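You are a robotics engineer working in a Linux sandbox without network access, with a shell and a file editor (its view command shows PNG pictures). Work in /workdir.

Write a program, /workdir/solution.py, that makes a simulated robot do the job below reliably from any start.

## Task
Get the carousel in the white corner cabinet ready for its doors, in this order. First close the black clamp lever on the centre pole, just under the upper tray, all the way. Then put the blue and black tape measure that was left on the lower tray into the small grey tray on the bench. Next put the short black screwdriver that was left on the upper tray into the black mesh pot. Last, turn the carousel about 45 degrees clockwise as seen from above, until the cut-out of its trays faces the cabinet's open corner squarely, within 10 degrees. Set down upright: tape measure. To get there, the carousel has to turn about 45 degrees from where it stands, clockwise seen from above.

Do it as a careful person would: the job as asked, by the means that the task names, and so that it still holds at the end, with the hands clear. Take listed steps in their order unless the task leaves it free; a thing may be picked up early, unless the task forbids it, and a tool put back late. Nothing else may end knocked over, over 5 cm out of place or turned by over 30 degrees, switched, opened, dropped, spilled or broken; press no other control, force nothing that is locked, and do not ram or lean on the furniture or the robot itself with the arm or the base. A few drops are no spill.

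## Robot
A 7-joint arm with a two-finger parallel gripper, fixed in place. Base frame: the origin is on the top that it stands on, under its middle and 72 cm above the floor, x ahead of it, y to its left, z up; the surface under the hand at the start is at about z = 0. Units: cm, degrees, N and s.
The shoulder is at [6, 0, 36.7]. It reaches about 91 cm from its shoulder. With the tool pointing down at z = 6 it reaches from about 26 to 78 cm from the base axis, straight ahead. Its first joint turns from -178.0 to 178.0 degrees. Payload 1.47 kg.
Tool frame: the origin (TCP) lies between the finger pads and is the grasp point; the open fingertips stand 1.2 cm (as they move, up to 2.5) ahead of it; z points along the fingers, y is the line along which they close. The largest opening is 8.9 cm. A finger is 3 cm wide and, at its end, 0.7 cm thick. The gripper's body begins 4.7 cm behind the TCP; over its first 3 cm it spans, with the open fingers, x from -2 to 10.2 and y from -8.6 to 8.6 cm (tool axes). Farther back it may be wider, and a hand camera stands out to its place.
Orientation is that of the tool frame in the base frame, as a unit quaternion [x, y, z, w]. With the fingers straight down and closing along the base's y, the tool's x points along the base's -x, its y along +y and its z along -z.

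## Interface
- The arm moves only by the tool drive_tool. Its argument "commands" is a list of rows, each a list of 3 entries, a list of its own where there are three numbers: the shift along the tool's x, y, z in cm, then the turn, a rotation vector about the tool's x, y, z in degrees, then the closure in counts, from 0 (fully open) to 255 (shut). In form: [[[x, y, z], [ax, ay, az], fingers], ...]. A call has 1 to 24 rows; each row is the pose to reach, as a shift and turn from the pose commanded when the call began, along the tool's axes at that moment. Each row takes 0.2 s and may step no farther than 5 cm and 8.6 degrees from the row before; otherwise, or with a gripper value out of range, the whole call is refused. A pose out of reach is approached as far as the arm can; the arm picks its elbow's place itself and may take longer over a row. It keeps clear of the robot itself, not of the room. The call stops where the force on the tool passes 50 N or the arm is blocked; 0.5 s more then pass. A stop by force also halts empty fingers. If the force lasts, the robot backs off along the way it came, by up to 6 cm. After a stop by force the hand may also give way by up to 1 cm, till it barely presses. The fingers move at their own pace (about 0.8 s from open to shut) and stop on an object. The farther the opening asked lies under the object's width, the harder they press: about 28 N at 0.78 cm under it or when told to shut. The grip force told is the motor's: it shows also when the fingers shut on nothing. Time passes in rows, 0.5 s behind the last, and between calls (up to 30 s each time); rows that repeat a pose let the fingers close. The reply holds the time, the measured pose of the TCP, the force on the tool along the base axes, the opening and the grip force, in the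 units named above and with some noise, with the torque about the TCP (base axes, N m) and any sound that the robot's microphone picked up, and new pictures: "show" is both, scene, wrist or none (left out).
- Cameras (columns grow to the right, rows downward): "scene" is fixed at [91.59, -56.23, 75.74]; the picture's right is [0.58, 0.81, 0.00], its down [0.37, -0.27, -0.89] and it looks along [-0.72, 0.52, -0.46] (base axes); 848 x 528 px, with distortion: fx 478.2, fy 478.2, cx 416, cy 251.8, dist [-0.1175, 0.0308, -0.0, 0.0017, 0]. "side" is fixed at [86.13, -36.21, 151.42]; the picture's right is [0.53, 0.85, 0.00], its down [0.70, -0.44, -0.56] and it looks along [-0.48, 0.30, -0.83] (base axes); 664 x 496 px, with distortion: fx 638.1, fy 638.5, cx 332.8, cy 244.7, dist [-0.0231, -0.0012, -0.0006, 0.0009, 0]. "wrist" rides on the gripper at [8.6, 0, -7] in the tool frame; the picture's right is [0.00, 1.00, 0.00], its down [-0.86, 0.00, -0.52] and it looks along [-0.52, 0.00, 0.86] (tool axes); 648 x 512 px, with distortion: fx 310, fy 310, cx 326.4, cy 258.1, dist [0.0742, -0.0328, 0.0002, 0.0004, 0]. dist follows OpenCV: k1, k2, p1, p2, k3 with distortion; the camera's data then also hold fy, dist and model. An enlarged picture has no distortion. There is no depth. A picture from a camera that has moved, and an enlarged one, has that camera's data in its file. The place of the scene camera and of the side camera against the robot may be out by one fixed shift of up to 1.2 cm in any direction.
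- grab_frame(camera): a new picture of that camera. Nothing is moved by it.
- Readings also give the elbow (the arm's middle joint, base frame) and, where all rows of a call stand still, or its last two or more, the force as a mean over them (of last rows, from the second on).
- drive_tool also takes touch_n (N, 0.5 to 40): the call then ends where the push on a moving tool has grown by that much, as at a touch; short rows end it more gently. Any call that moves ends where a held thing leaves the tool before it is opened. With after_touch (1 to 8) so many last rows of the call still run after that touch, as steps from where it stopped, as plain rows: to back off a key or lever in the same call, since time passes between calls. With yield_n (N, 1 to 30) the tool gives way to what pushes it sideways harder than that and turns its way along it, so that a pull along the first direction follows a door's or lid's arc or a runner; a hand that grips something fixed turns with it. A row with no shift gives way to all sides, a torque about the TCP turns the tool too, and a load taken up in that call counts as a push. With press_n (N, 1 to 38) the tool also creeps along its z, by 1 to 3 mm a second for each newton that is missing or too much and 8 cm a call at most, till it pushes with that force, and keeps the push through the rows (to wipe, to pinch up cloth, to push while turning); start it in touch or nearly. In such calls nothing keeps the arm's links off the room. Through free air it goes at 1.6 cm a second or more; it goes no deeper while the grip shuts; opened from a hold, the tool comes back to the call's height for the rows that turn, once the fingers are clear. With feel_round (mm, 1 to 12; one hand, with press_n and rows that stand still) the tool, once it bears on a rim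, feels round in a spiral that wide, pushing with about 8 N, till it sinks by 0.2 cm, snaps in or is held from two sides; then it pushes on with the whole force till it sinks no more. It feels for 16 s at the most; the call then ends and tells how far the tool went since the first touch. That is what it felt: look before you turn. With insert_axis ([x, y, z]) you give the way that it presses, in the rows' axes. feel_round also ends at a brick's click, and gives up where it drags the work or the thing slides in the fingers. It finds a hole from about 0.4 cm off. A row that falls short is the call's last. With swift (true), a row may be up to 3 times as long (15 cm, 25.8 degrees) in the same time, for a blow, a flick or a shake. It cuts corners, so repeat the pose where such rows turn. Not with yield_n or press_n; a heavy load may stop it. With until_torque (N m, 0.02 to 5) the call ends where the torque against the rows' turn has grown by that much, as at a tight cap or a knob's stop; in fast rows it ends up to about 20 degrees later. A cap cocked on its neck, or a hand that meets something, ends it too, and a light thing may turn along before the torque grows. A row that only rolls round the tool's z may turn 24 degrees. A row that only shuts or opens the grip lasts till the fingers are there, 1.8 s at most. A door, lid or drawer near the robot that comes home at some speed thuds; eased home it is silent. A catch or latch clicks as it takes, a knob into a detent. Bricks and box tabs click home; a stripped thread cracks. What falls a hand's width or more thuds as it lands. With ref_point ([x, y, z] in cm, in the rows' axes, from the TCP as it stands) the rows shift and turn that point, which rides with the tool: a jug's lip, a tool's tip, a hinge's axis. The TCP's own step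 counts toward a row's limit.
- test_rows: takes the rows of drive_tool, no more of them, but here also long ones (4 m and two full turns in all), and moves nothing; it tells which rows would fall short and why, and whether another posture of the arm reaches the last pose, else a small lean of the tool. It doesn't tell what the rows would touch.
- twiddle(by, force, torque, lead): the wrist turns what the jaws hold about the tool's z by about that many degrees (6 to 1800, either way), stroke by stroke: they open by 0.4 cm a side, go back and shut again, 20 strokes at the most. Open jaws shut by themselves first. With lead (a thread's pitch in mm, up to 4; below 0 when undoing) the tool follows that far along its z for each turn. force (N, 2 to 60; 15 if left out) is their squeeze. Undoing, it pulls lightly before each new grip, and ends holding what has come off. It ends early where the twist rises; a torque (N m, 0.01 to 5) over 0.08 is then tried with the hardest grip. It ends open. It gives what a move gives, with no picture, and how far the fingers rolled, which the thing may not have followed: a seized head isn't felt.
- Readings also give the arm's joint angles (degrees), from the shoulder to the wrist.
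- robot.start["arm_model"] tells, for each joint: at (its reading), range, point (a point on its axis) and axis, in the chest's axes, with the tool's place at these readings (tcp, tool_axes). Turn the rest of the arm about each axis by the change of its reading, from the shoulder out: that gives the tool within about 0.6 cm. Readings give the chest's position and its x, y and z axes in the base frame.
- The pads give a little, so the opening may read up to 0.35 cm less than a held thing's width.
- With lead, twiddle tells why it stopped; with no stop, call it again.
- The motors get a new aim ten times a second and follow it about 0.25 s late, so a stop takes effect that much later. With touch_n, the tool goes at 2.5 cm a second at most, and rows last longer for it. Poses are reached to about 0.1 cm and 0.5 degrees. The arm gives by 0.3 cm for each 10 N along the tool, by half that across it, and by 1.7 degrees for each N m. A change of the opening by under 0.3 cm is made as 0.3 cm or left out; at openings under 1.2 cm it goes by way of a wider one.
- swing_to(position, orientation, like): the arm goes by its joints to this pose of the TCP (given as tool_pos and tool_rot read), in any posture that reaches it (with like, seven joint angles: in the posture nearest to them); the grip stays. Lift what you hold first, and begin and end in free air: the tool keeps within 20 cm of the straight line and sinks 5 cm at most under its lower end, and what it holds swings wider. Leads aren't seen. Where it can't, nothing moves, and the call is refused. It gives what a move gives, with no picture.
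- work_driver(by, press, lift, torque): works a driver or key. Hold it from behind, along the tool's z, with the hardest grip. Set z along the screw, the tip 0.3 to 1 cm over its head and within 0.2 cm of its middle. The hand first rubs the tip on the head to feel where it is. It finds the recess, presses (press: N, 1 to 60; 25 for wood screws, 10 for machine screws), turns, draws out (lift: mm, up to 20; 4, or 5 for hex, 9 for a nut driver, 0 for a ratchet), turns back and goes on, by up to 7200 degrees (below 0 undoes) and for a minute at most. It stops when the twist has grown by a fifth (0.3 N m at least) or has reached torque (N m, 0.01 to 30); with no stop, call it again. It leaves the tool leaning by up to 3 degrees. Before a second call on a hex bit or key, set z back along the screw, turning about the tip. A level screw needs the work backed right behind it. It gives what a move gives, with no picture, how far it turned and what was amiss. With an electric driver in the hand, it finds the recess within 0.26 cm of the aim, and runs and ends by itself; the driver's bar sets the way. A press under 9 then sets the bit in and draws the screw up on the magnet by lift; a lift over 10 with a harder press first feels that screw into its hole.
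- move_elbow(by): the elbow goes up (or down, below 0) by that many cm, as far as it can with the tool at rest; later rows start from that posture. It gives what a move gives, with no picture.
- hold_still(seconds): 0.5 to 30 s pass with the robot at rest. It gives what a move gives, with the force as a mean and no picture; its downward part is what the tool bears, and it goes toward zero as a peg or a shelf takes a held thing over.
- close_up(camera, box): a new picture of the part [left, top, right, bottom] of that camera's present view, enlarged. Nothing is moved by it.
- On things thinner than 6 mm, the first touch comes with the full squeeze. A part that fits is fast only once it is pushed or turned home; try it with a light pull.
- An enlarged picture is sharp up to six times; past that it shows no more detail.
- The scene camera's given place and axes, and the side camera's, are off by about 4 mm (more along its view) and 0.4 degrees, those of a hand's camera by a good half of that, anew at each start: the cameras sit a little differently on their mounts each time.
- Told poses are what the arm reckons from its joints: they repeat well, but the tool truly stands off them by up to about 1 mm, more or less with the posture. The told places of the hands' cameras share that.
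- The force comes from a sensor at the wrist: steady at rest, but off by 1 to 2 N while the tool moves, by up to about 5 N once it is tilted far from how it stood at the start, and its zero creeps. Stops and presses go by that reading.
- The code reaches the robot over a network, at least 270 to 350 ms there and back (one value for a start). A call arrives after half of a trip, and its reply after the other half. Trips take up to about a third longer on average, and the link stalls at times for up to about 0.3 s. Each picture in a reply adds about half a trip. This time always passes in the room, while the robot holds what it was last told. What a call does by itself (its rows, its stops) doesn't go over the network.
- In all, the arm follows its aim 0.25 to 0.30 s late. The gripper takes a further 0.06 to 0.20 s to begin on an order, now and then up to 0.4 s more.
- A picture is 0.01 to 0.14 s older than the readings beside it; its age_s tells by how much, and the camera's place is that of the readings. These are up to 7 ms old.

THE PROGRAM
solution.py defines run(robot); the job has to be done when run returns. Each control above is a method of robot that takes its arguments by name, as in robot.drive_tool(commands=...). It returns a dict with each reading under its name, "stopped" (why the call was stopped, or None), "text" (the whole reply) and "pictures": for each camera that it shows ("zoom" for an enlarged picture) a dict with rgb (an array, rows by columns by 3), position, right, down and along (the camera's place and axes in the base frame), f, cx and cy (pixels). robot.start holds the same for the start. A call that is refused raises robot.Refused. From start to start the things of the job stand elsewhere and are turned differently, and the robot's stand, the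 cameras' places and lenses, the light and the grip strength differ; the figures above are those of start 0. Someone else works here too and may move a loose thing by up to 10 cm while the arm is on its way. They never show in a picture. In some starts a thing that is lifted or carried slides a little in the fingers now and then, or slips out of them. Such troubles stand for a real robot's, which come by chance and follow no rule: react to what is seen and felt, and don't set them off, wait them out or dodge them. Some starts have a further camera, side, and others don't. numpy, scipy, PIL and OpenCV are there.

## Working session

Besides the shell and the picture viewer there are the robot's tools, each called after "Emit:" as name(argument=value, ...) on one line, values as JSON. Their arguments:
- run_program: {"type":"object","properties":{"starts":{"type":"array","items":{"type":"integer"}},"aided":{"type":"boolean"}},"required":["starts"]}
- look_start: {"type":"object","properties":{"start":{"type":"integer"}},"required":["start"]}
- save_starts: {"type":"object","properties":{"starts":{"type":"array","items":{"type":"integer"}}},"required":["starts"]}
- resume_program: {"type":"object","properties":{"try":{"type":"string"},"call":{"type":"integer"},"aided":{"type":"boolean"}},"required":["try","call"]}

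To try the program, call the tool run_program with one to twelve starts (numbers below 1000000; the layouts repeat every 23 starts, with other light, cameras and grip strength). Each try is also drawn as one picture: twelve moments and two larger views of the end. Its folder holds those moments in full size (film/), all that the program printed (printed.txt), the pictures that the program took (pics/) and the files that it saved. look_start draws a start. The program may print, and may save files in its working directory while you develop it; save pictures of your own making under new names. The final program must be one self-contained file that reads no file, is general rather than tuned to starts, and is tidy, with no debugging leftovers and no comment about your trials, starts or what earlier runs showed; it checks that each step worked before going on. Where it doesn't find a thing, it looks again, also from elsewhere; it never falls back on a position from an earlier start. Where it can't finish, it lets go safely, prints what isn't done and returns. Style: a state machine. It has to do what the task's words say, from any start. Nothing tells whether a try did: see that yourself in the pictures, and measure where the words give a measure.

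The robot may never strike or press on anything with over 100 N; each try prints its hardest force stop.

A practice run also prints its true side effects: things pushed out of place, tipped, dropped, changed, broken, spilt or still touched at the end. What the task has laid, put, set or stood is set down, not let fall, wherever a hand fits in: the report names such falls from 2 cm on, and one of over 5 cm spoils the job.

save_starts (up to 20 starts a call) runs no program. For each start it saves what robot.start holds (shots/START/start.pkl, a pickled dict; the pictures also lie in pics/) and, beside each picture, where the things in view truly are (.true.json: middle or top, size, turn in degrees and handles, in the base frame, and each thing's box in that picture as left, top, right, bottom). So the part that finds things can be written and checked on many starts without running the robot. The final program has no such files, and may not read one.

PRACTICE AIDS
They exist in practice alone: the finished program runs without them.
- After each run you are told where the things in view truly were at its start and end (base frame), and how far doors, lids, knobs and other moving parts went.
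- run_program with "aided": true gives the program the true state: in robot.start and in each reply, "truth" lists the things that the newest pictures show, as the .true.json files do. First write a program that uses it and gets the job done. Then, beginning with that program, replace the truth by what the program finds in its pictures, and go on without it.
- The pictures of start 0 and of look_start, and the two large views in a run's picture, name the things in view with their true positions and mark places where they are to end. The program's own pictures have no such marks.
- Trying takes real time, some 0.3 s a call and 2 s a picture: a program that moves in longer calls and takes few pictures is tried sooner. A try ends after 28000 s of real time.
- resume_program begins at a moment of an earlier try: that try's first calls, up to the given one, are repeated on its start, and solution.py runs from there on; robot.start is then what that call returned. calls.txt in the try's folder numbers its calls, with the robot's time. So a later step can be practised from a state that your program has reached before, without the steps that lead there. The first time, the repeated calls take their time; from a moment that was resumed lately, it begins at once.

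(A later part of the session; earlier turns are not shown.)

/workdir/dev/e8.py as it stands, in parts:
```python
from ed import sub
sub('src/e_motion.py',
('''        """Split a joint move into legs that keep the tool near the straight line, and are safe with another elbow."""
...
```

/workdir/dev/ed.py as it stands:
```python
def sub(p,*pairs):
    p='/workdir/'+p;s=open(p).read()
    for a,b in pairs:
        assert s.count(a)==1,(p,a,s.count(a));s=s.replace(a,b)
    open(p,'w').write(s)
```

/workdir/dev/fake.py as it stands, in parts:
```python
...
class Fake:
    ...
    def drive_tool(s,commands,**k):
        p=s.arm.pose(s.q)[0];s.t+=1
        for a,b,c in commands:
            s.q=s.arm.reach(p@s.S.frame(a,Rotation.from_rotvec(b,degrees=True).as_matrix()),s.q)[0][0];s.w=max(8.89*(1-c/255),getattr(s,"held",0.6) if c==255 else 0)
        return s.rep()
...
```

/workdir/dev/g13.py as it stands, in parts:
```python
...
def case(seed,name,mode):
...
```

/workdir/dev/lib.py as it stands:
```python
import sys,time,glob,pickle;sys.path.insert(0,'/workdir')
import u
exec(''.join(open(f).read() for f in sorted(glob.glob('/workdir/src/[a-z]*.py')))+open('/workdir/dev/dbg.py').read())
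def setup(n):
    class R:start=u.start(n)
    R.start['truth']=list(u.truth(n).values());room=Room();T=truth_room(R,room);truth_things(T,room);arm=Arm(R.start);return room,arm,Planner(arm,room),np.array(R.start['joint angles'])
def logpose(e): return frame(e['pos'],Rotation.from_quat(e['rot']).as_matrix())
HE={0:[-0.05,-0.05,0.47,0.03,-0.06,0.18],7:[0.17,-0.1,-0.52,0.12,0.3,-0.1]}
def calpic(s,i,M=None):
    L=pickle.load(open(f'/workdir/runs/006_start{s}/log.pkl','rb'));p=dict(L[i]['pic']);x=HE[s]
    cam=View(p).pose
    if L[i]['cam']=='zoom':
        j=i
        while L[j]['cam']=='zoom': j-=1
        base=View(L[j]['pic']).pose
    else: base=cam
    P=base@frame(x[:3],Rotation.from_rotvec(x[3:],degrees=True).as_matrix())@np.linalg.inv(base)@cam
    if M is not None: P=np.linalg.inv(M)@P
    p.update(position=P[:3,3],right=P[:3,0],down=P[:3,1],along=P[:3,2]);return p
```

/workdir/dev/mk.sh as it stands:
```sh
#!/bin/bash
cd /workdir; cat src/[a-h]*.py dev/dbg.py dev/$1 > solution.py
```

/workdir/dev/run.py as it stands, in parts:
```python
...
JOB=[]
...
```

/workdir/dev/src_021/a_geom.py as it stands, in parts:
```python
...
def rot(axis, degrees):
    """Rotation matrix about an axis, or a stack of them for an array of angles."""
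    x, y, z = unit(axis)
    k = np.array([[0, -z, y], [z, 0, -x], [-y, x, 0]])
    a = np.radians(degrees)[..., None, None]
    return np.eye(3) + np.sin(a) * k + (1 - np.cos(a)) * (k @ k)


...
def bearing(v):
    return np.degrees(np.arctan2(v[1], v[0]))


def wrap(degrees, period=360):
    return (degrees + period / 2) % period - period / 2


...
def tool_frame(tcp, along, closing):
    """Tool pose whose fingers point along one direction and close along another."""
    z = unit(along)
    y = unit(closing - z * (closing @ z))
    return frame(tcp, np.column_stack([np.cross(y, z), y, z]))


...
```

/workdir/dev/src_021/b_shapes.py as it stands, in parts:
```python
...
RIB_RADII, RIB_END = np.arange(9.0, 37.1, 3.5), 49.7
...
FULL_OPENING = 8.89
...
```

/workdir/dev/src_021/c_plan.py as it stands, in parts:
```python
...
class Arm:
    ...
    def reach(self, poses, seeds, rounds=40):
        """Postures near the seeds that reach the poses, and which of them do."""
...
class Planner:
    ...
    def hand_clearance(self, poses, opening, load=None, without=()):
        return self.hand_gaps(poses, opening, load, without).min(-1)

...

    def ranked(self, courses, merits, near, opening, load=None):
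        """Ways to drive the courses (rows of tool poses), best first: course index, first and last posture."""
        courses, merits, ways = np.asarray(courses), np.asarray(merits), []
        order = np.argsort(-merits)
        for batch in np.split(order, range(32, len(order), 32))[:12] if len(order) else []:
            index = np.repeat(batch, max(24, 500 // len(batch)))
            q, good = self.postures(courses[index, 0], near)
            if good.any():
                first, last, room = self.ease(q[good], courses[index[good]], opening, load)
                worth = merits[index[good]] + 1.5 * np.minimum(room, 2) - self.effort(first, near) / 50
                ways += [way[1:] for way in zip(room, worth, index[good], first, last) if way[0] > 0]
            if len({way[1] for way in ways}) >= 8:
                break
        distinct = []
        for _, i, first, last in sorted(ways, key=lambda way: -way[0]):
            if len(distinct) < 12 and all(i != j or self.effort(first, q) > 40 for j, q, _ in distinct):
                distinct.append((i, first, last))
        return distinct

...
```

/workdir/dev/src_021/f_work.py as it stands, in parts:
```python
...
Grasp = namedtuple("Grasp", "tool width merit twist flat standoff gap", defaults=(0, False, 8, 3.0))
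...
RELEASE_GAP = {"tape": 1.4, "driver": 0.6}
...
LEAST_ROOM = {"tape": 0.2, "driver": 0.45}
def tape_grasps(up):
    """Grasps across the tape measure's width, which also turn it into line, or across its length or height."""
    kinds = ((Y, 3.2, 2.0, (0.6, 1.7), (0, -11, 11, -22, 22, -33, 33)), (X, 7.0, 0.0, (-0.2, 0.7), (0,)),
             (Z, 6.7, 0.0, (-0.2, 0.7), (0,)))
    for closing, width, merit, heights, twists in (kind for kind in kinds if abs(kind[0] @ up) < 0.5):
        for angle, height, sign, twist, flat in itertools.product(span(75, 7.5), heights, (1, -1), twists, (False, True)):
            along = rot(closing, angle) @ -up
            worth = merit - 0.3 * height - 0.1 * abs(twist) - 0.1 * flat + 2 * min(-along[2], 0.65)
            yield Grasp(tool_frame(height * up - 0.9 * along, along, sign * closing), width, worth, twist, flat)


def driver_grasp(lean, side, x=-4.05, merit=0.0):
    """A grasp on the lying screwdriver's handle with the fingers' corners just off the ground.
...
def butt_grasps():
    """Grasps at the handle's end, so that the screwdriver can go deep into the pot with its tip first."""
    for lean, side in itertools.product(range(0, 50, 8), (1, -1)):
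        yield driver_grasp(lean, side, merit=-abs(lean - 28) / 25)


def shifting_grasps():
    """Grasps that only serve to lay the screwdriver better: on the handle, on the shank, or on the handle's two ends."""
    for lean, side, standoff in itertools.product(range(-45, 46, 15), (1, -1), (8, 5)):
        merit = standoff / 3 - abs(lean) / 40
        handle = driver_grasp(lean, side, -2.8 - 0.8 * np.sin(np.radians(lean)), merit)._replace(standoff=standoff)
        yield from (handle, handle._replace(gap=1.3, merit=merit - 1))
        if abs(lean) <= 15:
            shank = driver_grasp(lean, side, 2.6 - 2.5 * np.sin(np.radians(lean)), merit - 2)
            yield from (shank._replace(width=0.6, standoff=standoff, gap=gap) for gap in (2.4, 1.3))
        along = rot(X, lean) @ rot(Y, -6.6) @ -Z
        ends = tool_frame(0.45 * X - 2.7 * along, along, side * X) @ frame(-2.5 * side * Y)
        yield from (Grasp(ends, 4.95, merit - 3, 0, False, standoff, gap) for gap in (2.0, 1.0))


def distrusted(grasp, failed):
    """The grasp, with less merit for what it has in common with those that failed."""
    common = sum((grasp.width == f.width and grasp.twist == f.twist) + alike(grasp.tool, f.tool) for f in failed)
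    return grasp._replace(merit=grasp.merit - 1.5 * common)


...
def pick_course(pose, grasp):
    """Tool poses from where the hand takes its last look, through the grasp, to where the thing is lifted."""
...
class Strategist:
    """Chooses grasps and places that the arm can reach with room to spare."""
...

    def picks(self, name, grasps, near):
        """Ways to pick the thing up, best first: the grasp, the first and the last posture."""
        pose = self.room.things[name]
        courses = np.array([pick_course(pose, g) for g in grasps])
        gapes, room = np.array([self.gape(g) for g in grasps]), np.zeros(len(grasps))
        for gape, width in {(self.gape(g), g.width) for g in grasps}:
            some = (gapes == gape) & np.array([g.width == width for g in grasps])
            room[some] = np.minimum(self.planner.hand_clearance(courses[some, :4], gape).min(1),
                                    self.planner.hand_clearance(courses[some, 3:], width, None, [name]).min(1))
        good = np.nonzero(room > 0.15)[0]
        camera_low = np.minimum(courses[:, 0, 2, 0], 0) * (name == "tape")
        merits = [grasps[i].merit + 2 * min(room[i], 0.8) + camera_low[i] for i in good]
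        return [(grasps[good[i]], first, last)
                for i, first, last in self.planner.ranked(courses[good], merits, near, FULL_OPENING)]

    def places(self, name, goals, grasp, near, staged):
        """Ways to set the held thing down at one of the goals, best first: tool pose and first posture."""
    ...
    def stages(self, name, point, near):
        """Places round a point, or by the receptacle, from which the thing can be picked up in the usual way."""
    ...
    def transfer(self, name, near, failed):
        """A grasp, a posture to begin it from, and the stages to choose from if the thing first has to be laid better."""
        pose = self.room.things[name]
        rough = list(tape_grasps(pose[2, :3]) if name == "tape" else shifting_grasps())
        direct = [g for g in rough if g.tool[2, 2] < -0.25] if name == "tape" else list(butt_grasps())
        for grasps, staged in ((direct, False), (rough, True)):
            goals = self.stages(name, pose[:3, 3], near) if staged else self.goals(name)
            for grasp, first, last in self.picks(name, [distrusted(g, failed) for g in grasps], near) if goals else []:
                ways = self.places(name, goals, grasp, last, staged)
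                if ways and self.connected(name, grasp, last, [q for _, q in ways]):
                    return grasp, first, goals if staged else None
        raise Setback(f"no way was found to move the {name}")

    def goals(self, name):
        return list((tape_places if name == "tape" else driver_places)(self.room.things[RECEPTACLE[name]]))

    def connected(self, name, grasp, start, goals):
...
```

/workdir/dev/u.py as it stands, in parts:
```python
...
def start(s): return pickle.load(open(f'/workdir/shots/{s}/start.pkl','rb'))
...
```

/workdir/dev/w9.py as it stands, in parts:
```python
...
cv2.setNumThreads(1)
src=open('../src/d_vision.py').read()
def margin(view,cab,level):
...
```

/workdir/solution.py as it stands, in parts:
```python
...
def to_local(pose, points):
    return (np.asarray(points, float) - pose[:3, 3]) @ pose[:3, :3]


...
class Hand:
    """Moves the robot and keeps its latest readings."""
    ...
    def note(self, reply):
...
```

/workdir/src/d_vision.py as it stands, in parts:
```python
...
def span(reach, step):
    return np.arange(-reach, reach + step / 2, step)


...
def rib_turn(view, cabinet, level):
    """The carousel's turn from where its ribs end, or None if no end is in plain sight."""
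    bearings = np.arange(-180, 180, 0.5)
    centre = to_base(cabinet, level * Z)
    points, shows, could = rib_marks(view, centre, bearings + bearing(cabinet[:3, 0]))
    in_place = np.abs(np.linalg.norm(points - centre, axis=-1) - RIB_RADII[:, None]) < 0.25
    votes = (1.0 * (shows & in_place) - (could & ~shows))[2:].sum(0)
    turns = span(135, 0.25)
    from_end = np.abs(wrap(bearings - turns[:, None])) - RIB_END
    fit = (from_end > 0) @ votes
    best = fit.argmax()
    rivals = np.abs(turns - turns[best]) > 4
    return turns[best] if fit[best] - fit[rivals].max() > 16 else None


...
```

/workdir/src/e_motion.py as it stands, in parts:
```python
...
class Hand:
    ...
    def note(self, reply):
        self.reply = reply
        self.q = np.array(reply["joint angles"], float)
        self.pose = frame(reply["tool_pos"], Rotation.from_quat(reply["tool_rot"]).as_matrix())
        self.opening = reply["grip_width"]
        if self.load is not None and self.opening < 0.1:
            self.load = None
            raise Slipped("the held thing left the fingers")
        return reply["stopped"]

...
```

View /workdir/m.png

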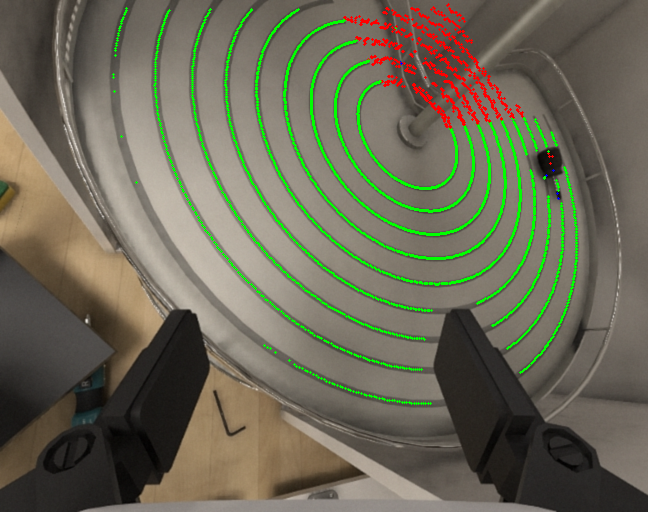

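```bash
cd /workdir/dev; cat > e9.py <<'E'
from ed import sub
sub('src/d_vision.py',('''    turns = span(135, 0.25)
    from_end = np.abs(wrap(bearings - turns[:, None])) - RIB_END
    fit = (from_end > 0) @ votes
    best = fit.argmax()
    rivals = np.abs(turns - turns[best]) > 4
''','''    turns = np.arange(-180, 180, 0.25)
    fit = (np.abs(wrap(bearings - turns[:, None])) > RIB_END) @ votes
    best = fit.argmax()
    rivals = np.abs(wrap(turns - turns[best])) > 4
'''))
E
python e9.py; cd ..; for s in 50 52; do echo == $s; cat runs/022_start$s/full.txt | sed -n '/driver: pick/,/driver: check_placed/p' | grep -v " swing \|study\|cab \[" | cut -c1-150 | head -34; done
```

```text
== 50
driver: pick
    spot driver [12.  53.1 42.2] 103 score 0.75 
    grasp w 3.5 twist 0 flat False lean 32 cam 1.0 staged False 1.2s
  #106 drive 180.2 1 [29.72, 30.68, 63.47] F [0.6, -0.3, 0.4] w 6.47 0.1  
    spot driver [11.9 53.2 42.2] 103 score 0.82 
  #112 drive 193.1 9 [12.75, 49.27, 44.27] F [0.8, 0.2, 0.2] w 6.47 0.0  
  #113 drive 195.0 1 [12.83, 49.31, 44.3] F [0.8, -0.2, -0.3] w 0.0 20.8  
  #114 drive 197.6 1 [12.77, 49.34, 44.3] F [0.9, -0.2, -0.2] w 6.47 0.1  
  #115 drive 199.9 7 [13.74, 45.09, 51.0] F [0.9, -0.1, 0.1] w 6.47 0.1  
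  setback: the fingers did not close on the driver as expected
driver: pick
  #118 drive 205.1 1 [25.01, 29.73, 61.82] F [0.5, -0.5, 0.0] w 8.88 0.1  
    spot driver [10.2 45.  42.2] 116 score 0.80 
    grasp w 3.5 twist 0 flat False lean 32 cam 1.0 staged False 1.2s
  #121 drive 209.9 1 [25.01, 29.73, 61.82] F [0.2, -0.2, 0.1] w 6.47 0.0  
    spot driver [10.2 45.1 42.2] 116 score 0.87 
  #124 drive 216.9 9 [12.0, 41.38, 44.22] F [0.2, -0.3, 0.1] w 6.47 0.1  
  #125 drive 218.6 1 [12.01, 41.37, 44.25] F [-0.3, -0.6, 0.2] w 3.55 28.1  
  #126 drive 220.8 6 [11.94, 41.53, 47.54] F [1.1, 0.3, -0.6] w 3.55 27.7  
driver: place
  #150 drive 251.5 6 [19.31, -21.74, 23.2] F [-0.1, -1.0, -0.8] w 3.4 28.0  
    spot pot [ 18.3 -22.1   0. ] 0 score 0.82 
    changed None
  #153 drive 255.3 7 [19.21, -21.73, 23.06] F [-0.8, -1.9, 0.3] w 3.4 27.7  
  #154 drive 256.6 2 [19.27, -21.45, 23.06] F [-1.1, -1.5, 0.3] w 3.4 27.3  
  #155 drive 261.7 21 [19.27, -21.51, 13.2] F [-0.8, -1.4, 0.0] w 3.4 28.1  
  #156 drive 265.0 12 [19.21, -21.48, 11.64] F [-0.6, -1.5, 0.3] w 3.4 27.6  
  #157 drive 266.8 1 [19.21, -21.48, 11.64] F [-0.8, -1.5, 1.5] w 4.11 0.1  
  #158 hold_ 268.2 0 [19.21, -21.48, 11.64] F [-0.6, -1.5, 1.4] w 4.11 0.0  
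  #159 drive 270.5 7 [19.28, -21.47, 13.09] F [-1.1, -1.5, 1.2] w 4.11 0.2  
  #160 hold_ 271.9 0 [19.28, -21.48, 13.09] F [-1.4, -1.5, 0.9] w 4.11 0.1  
  #161 drive 275.2 12 [19.25, -21.51, 23.1] F [-0.7, -1.8, 1.0] w 4.11 0.0  
driver: check_placed
== 52
driver: pick
    spot driver [18.6 52.2 42.2] 122 score 0.83 
    grasp w 3.5 twist 0 flat False lean 32 cam 1.0 staged False 1.3s
  #104 drive 175.5 1 [26.5, 32.33, 63.57] F [-2.9, -1.8, -0.3] w 6.45 0.1  
    spot driver [18.5 52.2 42.2] 122 score 0.86 
  #107 drive 182.7 9 [20.71, 48.8, 44.25] F [-1.7, -1.3, -0.3] w 6.45 0.1  
  #108 drive 184.5 1 [20.72, 48.79, 44.27] F [-1.8, -1.4, -0.3] w 0.0 20.9  
  #109 drive 186.1 1 [20.73, 48.79, 44.26] F [-1.7, -1.4, -0.4] w 6.4 0.1  
  #110 drive 188.3 7 [22.99, 45.29, 51.05] F [-1.8, -1.6, -0.2] w 6.4 0.0  
  setback: the fingers did not close on the driver as expected
driver: pick
  #112 drive 192.3 1 [26.48, 32.29, 63.56] F [-2.9, -1.9, -0.1] w 8.88 0.1  
    spot driver [18.4 61.  42.2] 126 score 0.81 
    grasp w 4.95 twist 0 flat False lean 45 cam 1.0 staged True 1.9s
  #115 drive 197.3 1 [26.48, 32.29, 63.56] F [-2.9, -2.0, 0.0] w 6.89 0.1  
    spot driver [18.4 61.  42.2] 125 score 0.86 
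  #123 drive 214.3 9 [18.27, 58.21, 44.12] F [-1.6, 1.0, -0.6] w 6.89 0.0  
  #124 drive 216.3 1 [18.29, 58.27, 44.11] F [-1.5, 0.9, -0.5] w 5.24 27.3  
  #125 drive 218.3 6 [18.23, 58.31, 47.45] F [-1.5, 1.1, -1.6] w 5.24 27.2  
driver: place
    changed None
  #129 drive 223.7 2 [13.5, 54.46, 47.37] F [-0.8, 1.5, -1.5] w 5.24 27.8  
  #130 drive 225.5 5 [13.61, 54.43, 45.7] F [-0.8, 1.3, -1.4] w 5.24 28.1  
  #131 drive 228.9 18 [13.56, 54.41, 44.1] F [-1.3, 1.6, -0.2] w 5.24 28.0 stopped in row 13: the force on the tool changed by as much  
  #132 drive 230.1 1 [13.56, 54.41, 44.09] F [-0.8, 1.2, -0.7] w 5.83 0.0  
  #133 drive 232.2 6 [13.57, 54.43, 47.35] F [-0.9, 1.5, -0.9] w 5.83 0.1  
driver: pick
  #142 drive 250.7 1 [26.48, 34.85, 65.67] F [-2.4, -1.7, -0.3] w 8.88 0.0  
    spot driver [14.4 57.1 42.2] 109 score 0.78 
    grasp w 3.5 twist 0 flat False lean 32 cam 1.0 staged False 1.7s
  #145 drive 255.5 1 [26.48, 34.86, 65.67] F [-2.4, -1.7, -0.3] w 6.48 0.0  
    spot driver [14.3 57.1 42.2] 109 score 0.82 
  #151 drive 267.6 9 [15.57, 53.23, 44.21] F [-1.9, -1.0, -0.4] w 6.48 0.1  
  #152 drive 269.7 1 [15.62, 53.28, 44.22] F [-2.1, -0.9, -0.2] w 3.56 27.9  
```

```bash
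cd /workdir; for s in 48 51 53; do echo == $s; cat runs/022_start$s/full.txt | grep -B3 -A14 "left the tool" | grep -v "study\|cab \[" | sed 's/\[-\?[0-9]*, -\?[0-9]*, -\?[0-9]*, [-0-9, ]*\] //' | cut -c1-130 | head -40; done
```

```text
== 48
  #54 drive 101.5 1 [21.74, 49.7, 13.74] F [0.7, -0.3, 0.1] w 3.2 27.9  
  #55 drive 103.4 5 [21.68, 49.63, 16.88] F [0.3, -0.5, -3.3] w 3.2 28.2  
tape: place
  #56 swing 109.6 dev 2.8 [24.96, 47.37, 18.82] 0.0 [0.4, -0.3, -0.6] the held thing left the tool; the commanded pose is now the 
  setback: the held thing left the fingers
tape: recover
tape: pick
  #57 swing 112.5 dev 2.6 [33.41, 39.65, 24.7] 0.0 [0.0, -0.3, -0.6]  
  #58 swing 114.1 dev 0.7 [34.23, 34.01, 27.16] 0.0 [0.1, -0.4, -0.6]  
  #59 swing 115.8 dev 0.8 [35.35, 23.43, 28.11] 0.0 [0.1, -0.3, -0.3]  
  #60 drive 117.7 1 [35.36, 23.44, 28.09] F [0.2, -0.2, -0.5] w 8.87 0.0  
    spot tape [23.4 49.7 12.8] -66 score 0.87 
    grasp w 3.2 twist 0 flat False lean 60 cam 1.0 staged False 2.9s
  #63 drive 126.0 1 [35.36, 23.44, 28.09] F [0.1, -0.3, -0.2] w 6.19 0.1  
  #64 swing 128.4 dev 0.8 [30.03, 35.83, 23.85] 6.19 [0.2, -0.5, -0.1]  
  #65 swing 130.3 dev 0.5 [26.51, 42.6, 17.76] 6.19 [0.1, -0.5, -0.2]  
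--
    spot driver [23.7 39.8 42.2] -58 score 0.86 
  #119 drive 224.9 9 [22.53, 41.86, 44.3] F [0.3, -0.3, -0.2] w 6.49 0.1  
  #120 drive 227.2 1 [22.52, 41.85, 44.3] F [0.0, -0.2, 0.2] w 3.57 27.7  
  #121 drive 228.8 5 [22.53, 41.89, 47.51] F [0.4, -0.1, -0.2] w 2.07 1.2 stopped in row 5: the held thing left the tool; the comm
driver: place
  #122 swing 232.9 dev 0.5 [20.16, 39.92, 49.24] 0.0 [0.1, -0.4, -0.2]  
  setback: the held thing left the fingers
driver: recover
driver: pick
  #123 swing 234.9 dev 2.5 [25.94, 36.79, 57.68] 0.0 [0.2, -0.1, 0.1]  
  #124 swing 236.4 dev 2.5 [28.14, 34.34, 61.8] 0.0 [-0.2, -0.3, -0.5]  
  #125 swing 238.0 dev 7.5 [29.99, 31.5, 65.75] 0.0 [0.1, 0.0, -0.5]  
  #126 swing 239.2 dev 4.6 [29.94, 31.5, 65.74] 0.0 [0.3, -0.3, -0.4]  
  #127 drive 241.3 1 [29.94, 31.49, 65.74] F [0.1, -0.2, -0.2] w 8.87 0.1  
    spot driver [23.6 40.3 42.2] -58 score 0.85 
    grasp w 3.5 twist 0 flat False lean 30 cam 1.0 staged True 3.4s
== 51
  #52 swing 107.0 dev 1.9 [12.83, 36.1, 17.52] 3.19 [-0.2, -0.3, -3.0]  
  #53 swing 108.3 dev 1.7 [16.34, 35.78, 18.56] 3.19 [0.3, -0.2, -3.1]  
  #54 swing 109.7 dev 1.3 [20.15, 34.94, 19.93] 3.19 [0.0, -0.1, -3.1]  
  #55 swing 111.2 dev 1.6 [23.62, 33.71, 21.55] 0.0 [0.5, 0.1, 0.6] the held thing left the tool; the commanded pose is now the me
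  setback: the held thing left the fingers
tape: recover
tape: pick
  #56 swing 113.4 dev 1.2 [33.81, 19.25, 23.45] 0.0 [0.3, 0.0, -0.2]  
  #57 drive 115.4 1 [33.83, 19.27, 23.44] F [0.3, 0.3, -0.1] w 8.88 0.2  
    spot tape [14.2 34.9 12.8] -57 score 0.92 
    grasp w 3.2 twist 0 flat False lean 52 cam 1.0 staged False 4.9s
  #60 drive 126.3 1 [33.83, 19.27, 23.44] F [0.2, 0.2, -0.1] w 6.19 0.0  
  #61 swing 129.3 dev 0.7 [39.13, 15.96, 12.33] 6.19 [0.0, -0.2, -0.3]  
  #62 swing 131.5 dev 1.0 [43.91, 22.11, 13.14] 6.19 [0.2, -0.2, -0.1]  
  #63 swing 133.2 dev 1.7 [39.83, 28.47, 15.95] 6.19 [0.1, -0.6, -0.6]  
  #64 swing 134.7 dev 2.3 [34.27, 32.9, 19.91] 6.19 [0.1, -0.3, -0.5]  
== 53
    spot driver [17.8 50.4 42.2] 138 score 0.83 
  #114 drive 193.5 9 [21.02, 47.92, 44.25] F [-1.2, -0.9, 0.0] w 6.48 0.0  
  #115 drive 195.2 1 [21.02, 47.91, 44.24] F [-1.1, -1.0, 0.1] w 3.6 28.3  
  #116 drive 196.8 5 [20.96, 47.86, 47.45] F [-1.5, -1.2, -0.2] w 0.0 18.9 stopped in row 5: the held thing left the tool; the com
  setback: the held thing left the fingers
driver: recover
driver: pick
  #117 swing 199.1 dev 1.5 [28.41, 40.71, 52.64] 0.0 [-0.5, -1.1, -0.3]  
  #118 swing 200.3 dev 0.3 [29.95, 36.18, 60.06] 0.0 [-0.6, -0.9, 0.1]  
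  #119 swing 201.6 dev 0.4 [29.95, 30.35, 66.94] 0.0 [-0.2, -1.0, 0.0]  
  #120 swing 202.8 dev 2.8 [28.83, 28.76, 69.82] 0.0 [-0.3, -1.0, 0.3]  
  #121 drive 204.6 1 [28.84, 28.81, 69.79] F [-0.3, -0.9, 0.4] w 8.88 0.0  
    spot driver [17.4 50.1 42.2] 145 score 0.80 
    grasp w 3.5 twist 0 flat False lean 40 cam -1.0 staged False 1.6s
  #124 drive 209.3 1 [28.84, 28.81, 69.79] F [-0.4, -1.0, 0.4] w 6.48 0.0  
  #125 swing 211.2 dev 1.5 [30.74, 37.56, 57.51] 6.48 [-0.8, -1.4, 0.3]  
```

```bash
cd /workdir/dev; cat > e9.py <<'E'
from ed import sub
sub('src/e_motion.py',('''if self.load is not None and self.opening < 0.1:''','''if self.load is not None and (self.opening < 0.1 or "left the tool" in (reply["stopped"] or "")):'''))
E
python e9.py; cat > g14.py <<'E'
from g13 import *
name='tape'
for seed in map(int,sys.argv[1:]):
    n,room,arm,pl,q0,lev,gap=case(seed,name,'any');S=Strategist(pl)
    g,first,st=S.transfer(name,q0,[])
    last=arm.reach(pick_course(room.things[name],g)[-1],first)[0][0]
    P=room.things.pop(name);w=S.places(name,st,g,last,True);goal=w[0][0]@np.linalg.inv(g.tool);room.things[name]=goal
    print(seed,'stage',np.round(goal[:3,3]),'top dir',round(bearing(goal[:3,2])),'bin',np.round(room.things['bin'][:3,3]),round(bearing(room.things['bin'][:3,0])),len(st))
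    direct=[g for g in tape_grasps(goal[2,:3]) if g.tool[2,2]<-0.25]
    ps=S.picks(name,direct,q0);print(len(direct),len(ps))
    for g,f,l in ps:
        T=goal@g.tool;ways=S.places(name,S.goals(name),g,l,False)
        tools=np.array([a@g.tool for a,_ in S.goals(name)])
        print('  w',g.width,'lean %.0f'%np.degrees(np.arccos(-T[2,2])),'upright lean %.0f'%np.degrees(np.arccos(-g.tool[2,2])),'cam',np.sign(T[2,0]),np.sign(g.tool[2,0]),'room %.2f'%pl.hand_clearance(tools,g.width+1.4,None,[name]).max(),len(ways),ways and S.connected(name,g,l,[q for _,q in ways]))
E
OMP_NUM_THREADS=1 python g14.py 6 15 33
```

```text
6 stage [36. 23.  2.] top dir -110 bin [ 32. -32.   0.] -179 805
72 12
  w 7.0 lean 38 upright lean 52 cam 1.0 -1.0 room -1.09 0 []
  w 7.0 lean 38 upright lean 52 cam 1.0 -1.0 room -1.09 0 []
  w 7.0 lean 30 upright lean 60 cam 1.0 -1.0 room -2.75 0 []
  w 7.0 lean 30 upright lean 60 cam 1.0 -1.0 room -2.75 0 []
  w 7.0 lean 23 upright lean 68 cam 1.0 -1.0 room -4.36 0 []
  w 7.0 lean 23 upright lean 68 cam 1.0 -1.0 room -4.36 0 []
  w 7.0 lean 15 upright lean 75 cam 1.0 -1.0 room -5.88 0 []
  w 7.0 lean 38 upright lean 52 cam 1.0 -1.0 room -1.09 0 []
  w 7.0 lean 30 upright lean 60 cam -1.0 1.0 room -0.11 0 []
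  w 7.0 lean 30 upright lean 60 cam -1.0 1.0 room -0.11 0 []
  w 7.0 lean 23 upright lean 68 cam 1.0 -1.0 room -4.36 0 []
  w 7.0 lean 23 upright lean 68 cam -1.0 1.0 room -0.19 0 []
15 stage [ 42. -37.   2.] top dir -80 bin [ 30. -37.   0.] -17 1377
72 12
  w 7.0 lean 38 upright lean 52 cam 1.0 -1.0 room -1.09 0 []
  w 7.0 lean 30 upright lean 60 cam 1.0 -1.0 room -2.75 0 []
  w 7.0 lean 23 upright lean 68 cam 1.0 -1.0 room -4.36 0 []
  w 7.0 lean 15 upright lean 75 cam 1.0 -1.0 room -5.88 0 []
  w 7.0 lean 15 upright lean 75 cam 1.0 -1.0 room -5.88 0 []
  w 7.0 lean 23 upright lean 68 cam -1.0 1.0 room -0.19 0 []
  w 7.0 lean 38 upright lean 52 cam 1.0 -1.0 room -1.09 0 []
  w 7.0 lean 15 upright lean 75 cam -1.0 1.0 room -0.32 0 []
  w 7.0 lean 30 upright lean 60 cam -1.0 1.0 room -0.11 0 []
  w 7.0 lean 38 upright lean 52 cam 1.0 -1.0 room -1.09 0 []
  w 7.0 lean 15 upright lean 75 cam 1.0 -1.0 room -5.88 0 []
  w 7.0 lean 23 upright lean 68 cam -1.0 1.0 room -0.19 0 []
33 stage [ 46. -42.   2.] top dir -110 bin [ 35. -33.   0.] -145 902
72 12
  w 7.0 lean 38 upright lean 52 cam 1.0 -1.0 room -1.09 0 []
  w 7.0 lean 30 upright lean 60 cam 1.0 -1.0 room -2.75 0 []
  w 7.0 lean 23 upright lean 68 cam 1.0 -1.0 room -4.36 0 []
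  w 7.0 lean 38 upright lean 52 cam 1.0 -1.0 room -1.09 0 []
  w 7.0 lean 38 upright lean 52 cam 1.0 -1.0 room -1.09 0 []
  w 7.0 lean 30 upright lean 60 cam 1.0 -1.0 room -2.75 0 []
  w 7.0 lean 30 upright lean 60 cam 1.0 -1.0 room -2.75 0 []
  w 7.0 lean 23 upright lean 68 cam 1.0 -1.0 room -4.36 0 []
  w 7.0 lean 38 upright lean 52 cam 1.0 -1.0 room -1.09 0 []
  w 7.0 lean 15 upright lean 75 cam 1.0 -1.0 room -5.88 0 []
  w 7.0 lean 15 upright lean 75 cam 1.0 -1.0 room -5.88 0 []
  w 7.0 lean 23 upright lean 68 cam 1.0 -1.0 room -4.36 0 []
```

```bash
cd /workdir/dev; cat > e9.py <<'E'
from ed import sub
sub('src/c_plan.py',
('def ranked(self, courses, merits, near, opening, load=None):','def ranked(self, courses, merits, near, opening, load=None, least=0.0):'),
('if way[0] > 0]','if way[0] > least]'))
sub('src/f_work.py',
('''    kinds = ((Y, 3.2, 2.0, (0.6, 1.7), (0, -11, 11, -22, 22, -33, 33)), (X, 7.0, 0.0, (-0.2, 0.7), (0,)),
             (Z, 6.7, 0.0, (-0.2, 0.7), (0,)))
    for closing, width, merit, heights, twists in (kind for kind in kinds if abs(kind[0] @ up) < 0.5):
        for angle, height, sign, twist, flat in itertools.product(span(75, 7.5), heights, (1, -1), twists, (False, True)):
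            along = rot(closing, angle) @ -up
            worth = merit - 0.3 * height - 0.1 * abs(twist) - 0.1 * flat + 2 * min(-along[2], 0.65)
            yield Grasp(tool_frame(height * up - 0.9 * along, along, sign * closing), width, worth, twist, flat)
''','''    low, high, towards_top = -0.2 * up, 0.7 * up, 0.8 * (Z - up[2] * up)
    kinds = ((Y, 3.2, 2.0, (0.6 * up, 1.7 * up), span(33, 11)), (X, 7.0, 0.0, (low, high, high + towards_top), span(12, 12)),
             (Z, 6.7, 0.0, (low, high), span(12, 12)))
    for closing, width, merit, spots, twists in (kind for kind in kinds if abs(kind[0] @ up) < 0.5):
        for angle, pads, sign, twist, flat in itertools.product(span(75, 7.5), spots, (1, -1), twists, (False, True)):
            along = rot(closing, angle) @ -up
            worth = merit - 0.3 * pads @ up - 0.03 * width * abs(twist) - 0.1 * flat + 2 * min(-along[2], 0.65)
            yield Grasp(tool_frame(pads - 0.9 * along, along, sign * closing), width, worth, twist, flat)
'''),
('''    for lean, side, standoff in itertools.product(range(-45, 46, 15), (1, -1), (8, 5)):
        merit = standoff / 3 - abs(lean) / 40
        handle = driver_grasp(lean, side, -2.8 - 0.8 * np.sin(np.radians(lean)), merit)._replace(standoff=standoff)
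''','''    for lean, side in itertools.product(range(-45, 46, 15), (1, -1)):
        merit = -abs(lean) / 40
        handle = driver_grasp(lean, side, -2.8 - 0.8 * np.sin(np.radians(lean)), merit)
'''),
('width=0.6, standoff=standoff, gap=gap','width=0.6, gap=gap'),
('Grasp(ends, 4.95, merit - 3, 0, False, standoff, gap)','Grasp(ends, 4.95, merit - 3, gap=gap)'),
('''    def picks(self, name, grasps, near):
        """Ways to pick the thing up, best first: the grasp, the first and the last posture."""
        pose = self.room.things[name]
''','''    def picks(self, name, grasps, near, tight):
        """Ways to pick the thing up, best first: the grasp, the first and the last posture."""
        pose = self.room.things[name]
        if tight:
            grasps = [g._replace(standoff=standoff, merit=g.merit + standoff / 3) for g in grasps for standoff in (8, 4.5)]
'''),
('''        return [(grasps[good[i]], first, last)
                for i, first, last in self.planner.ranked(courses[good], merits, near, FULL_OPENING)]
''','''        ways = self.planner.ranked(courses[good], merits, near, FULL_OPENING, least=-0.8 * tight)
        return [(grasps[good[i]], first, last) for i, first, last in ways]

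    def fitting(self, name, grasps):
        """The grasps that leave the hand room in the receptacle."""
        goals, room = np.array([goal for goal, _ in self.goals(name)[::5]]), {}
        for g in grasps:
            if g.tool.tobytes() not in room:
                room[g.tool.tobytes()] = self.planner.hand_clearance(goals @ g.tool, g.width + RELEASE_GAP[name], None, [name]).max()
        return [g for g in grasps if room[g.tool.tobytes()] > LEAST_ROOM[name]]
'''),
('''        direct = [g for g in rough if g.tool[2, 2] < -0.25] if name == "tape" else list(butt_grasps())
        for grasps, staged in ((direct, False), (rough, True)):
            goals = self.stages(name, pose[:3, 3], near) if staged else self.goals(name)
            for grasp, first, last in self.picks(name, [distrusted(g, failed) for g in grasps], near) if goals else []:
                ways = self.places(name, goals, grasp, last, staged)
                if ways and self.connected(name, grasp, last, [q for _, q in ways]):
                    return grasp, first, goals if staged else None
''','''        direct = self.fitting(name, rough) if name == "tape" else list(butt_grasps())
        goals = {False: self.goals(name)}
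        for tight, staged in itertools.product((False, True), repeat=2):
            if staged not in goals:
                goals[staged] = self.stages(name, pose[:3, 3], near)
            grasps = [distrusted(g, failed) for g in (rough if staged else direct)]
            for grasp, first, last in self.picks(name, grasps, near, tight) if grasps and goals[staged] else []:
                ways = self.places(name, goals[staged], grasp, last, staged)
                if ways and self.connected(name, grasp, last, [q for _, q in ways]):
                    return grasp, first, goals[staged] if staged else None
'''))
E
python e9.py; export OMP_NUM_THREADS=1; time python g13.py tape any "range(80)"
```

```text
 10 L 8 tape z0 up [ 0 -1  0] (40 28) yaw  146 gap 0.3  FAIL 3s
 13 L 6 tape z0 up [0 0 1] (38 9) yaw   71 gap 1.3  FAIL 4s
 14 L 3 tape z0 up [ 0 -1  0] (104 14) yaw  -73 gap 0.2  FAIL 3s
 16 L22 tape z0 up [ 0 -1  0] (41 -7) yaw   98 gap 1.0  FAIL 3s
 18 L 6 tape z0 up [-1  0  0] (34 11) yaw  -67 gap 1.3  FAIL 3s
 19 L12 tape z0 up [1 0 0] (30 9) yaw  -73 gap 1.3  FAIL 3s
 20 L 6 tape z0 up [0 1 0] (37 10) yaw  -40 gap 1.3  FAIL 3s
 36 L19 tape z0 up [ 0 -1  0] (48 25) yaw  -86 gap 0.3  FAIL 3s
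 56 L14 tape z0 up [0 0 1] (104 21) yaw  -18 gap 0.1  FAIL 4s
 59 L 3 tape z0 up [0 0 1] (30 8) yaw  148 gap 1.3  FAIL 4s
 65 L 4 tape z0 up [1 0 0] (36 11) yaw   41 gap 1.3  FAIL 3s
 68 L21 tape z9 up [0 1 0] (22 3) yaw   91 gap 0.6  FAIL 8s
 69 L12 tape z0 up [0 1 0] (107 5) yaw   24 gap 0.4  FAIL 3s
 78 L14 tape z0 up [0 1 0] (101 19) yaw  -20 gap 0.5  FAIL 3s
 79 L14 tape z0 up [ 0 -1  0] (101 14) yaw -126 gap 0.5  FAIL 3s
Counter({'z6 w7.0': 16, 'z0 FAIL': 14, 'z0 w3.2': 10, 'z6 w3.2': 9, 'z0 w7.0': 8, 'z6 w7.0 w7.0': 5, 'z0 w6.7 w7.0': 4, 'z9 w6.7 w7.0': 3, 'z9 w7.0': 2, 'z9 w3.2': 2, 'z0 w7.0 w7.0': 2, 'z9 w6.7 w3.2': 2, 'z9 w3.2 w3.2': 1, 'z9 w7.0 w7.0': 1, 'z9 FAIL': 1}) 17.0
real	2m33.700s
user	4m55.017s
sys	0m4.884s
```

```bash
cd /workdir/dev; export OMP_NUM_THREADS=1; time python g13.py driver any "range(80)"
```

```text
 11 L 3 driver z0 up [0 0 1] (26 9) yaw -137 gap 0.8  FAIL 0s
 12 L 9 driver z0 up [0 0 1] (41 -10) yaw   15 gap 0.7  FAIL 0s
 15 L 8 driver z0 up [0 0 1] (42 1) yaw  143 gap 1.2  FAIL 0s
 60 L 3 driver z0 up [0 0 1] (83 -5) yaw  -72 gap 1.0  FAIL 0s
 63 L19 driver z0 up [0 0 1] (30 12) yaw   44 gap 1.2  FAIL 0s
 69 L12 driver z0 up [0 0 1] (69 -4) yaw   24 gap 0.3  FAIL 0s
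 73 L19 driver z0 up [0 0 1] (83 4) yaw -126 gap 0.3  FAIL 0s
Counter({'z0 w3.5': 17, 'z6 w3.5': 15, 'z41 w3.5': 9, 'z0 FAIL': 7, 'z41 w3.5 w3.5': 6, 'z0 w3.5 w3.5': 5, 'z0 w0.6 w3.5': 5, 'z0 w5.0 w3.5': 3, 'z41 w5.0 w3.5': 3, 'z10 w3.5': 2, 'z41 w0.6 w3.5': 2, 'z6 w0.6 w3.5': 2, 'z6 w3.5 w3.5': 1, 'z10 w0.6 w3.5': 1, 'z6 w5.0 w3.5': 1, 'z10 w5.0 w3.5': 1}) 12.0
real	1m54.370s
user	3m37.717s
sys	0m4.482s
```

```bash
cd /workdir/dev; cat > drop.py <<'E'
exec_run=None
_cmd=Hand.command
DROP={}
def _command(s,control,**k):
    r=_cmd(s,control,**k)
    if control=='swing_to' and s.load is not None and JOB:
        job=JOB[0];name=job.step
        if not DROP:
            R=np.random.default_rng(int(np.asarray(s.robot.start['pictures']['wrist']['rgb'],float).sum()))
            DROP.update(tape=int(R.integers(3,30)),driver=int(R.integers(3,20)))
        if name=='tape' or not job.stages: DROP[name]-=1
        if DROP[name]==0:
            DROP[name]=-1
            print('!!! test drop',name,'cab',np.round(to_local(job.room.cabinet,s.pose[:3,3])),np.round(s.pose[:3,3]))
            s.robot.drive_tool(commands=[[[0,0,0],[0,0,0],max(0,int(255*(1-(s.opening+1.5)/8.89)))]])
            s.robot.hold_still(seconds=0.5)
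            s.note(s.robot.drive_tool(commands=[[[0,0,0],[0,0,0],255]]))
    return r
Hand.command=_command
E
cat run.py drop.py > rundrop.py; bash mk.sh rundrop.py; python -c "import ast;ast.parse(open('../solution.py').read())"
```

```text
(no output)
```

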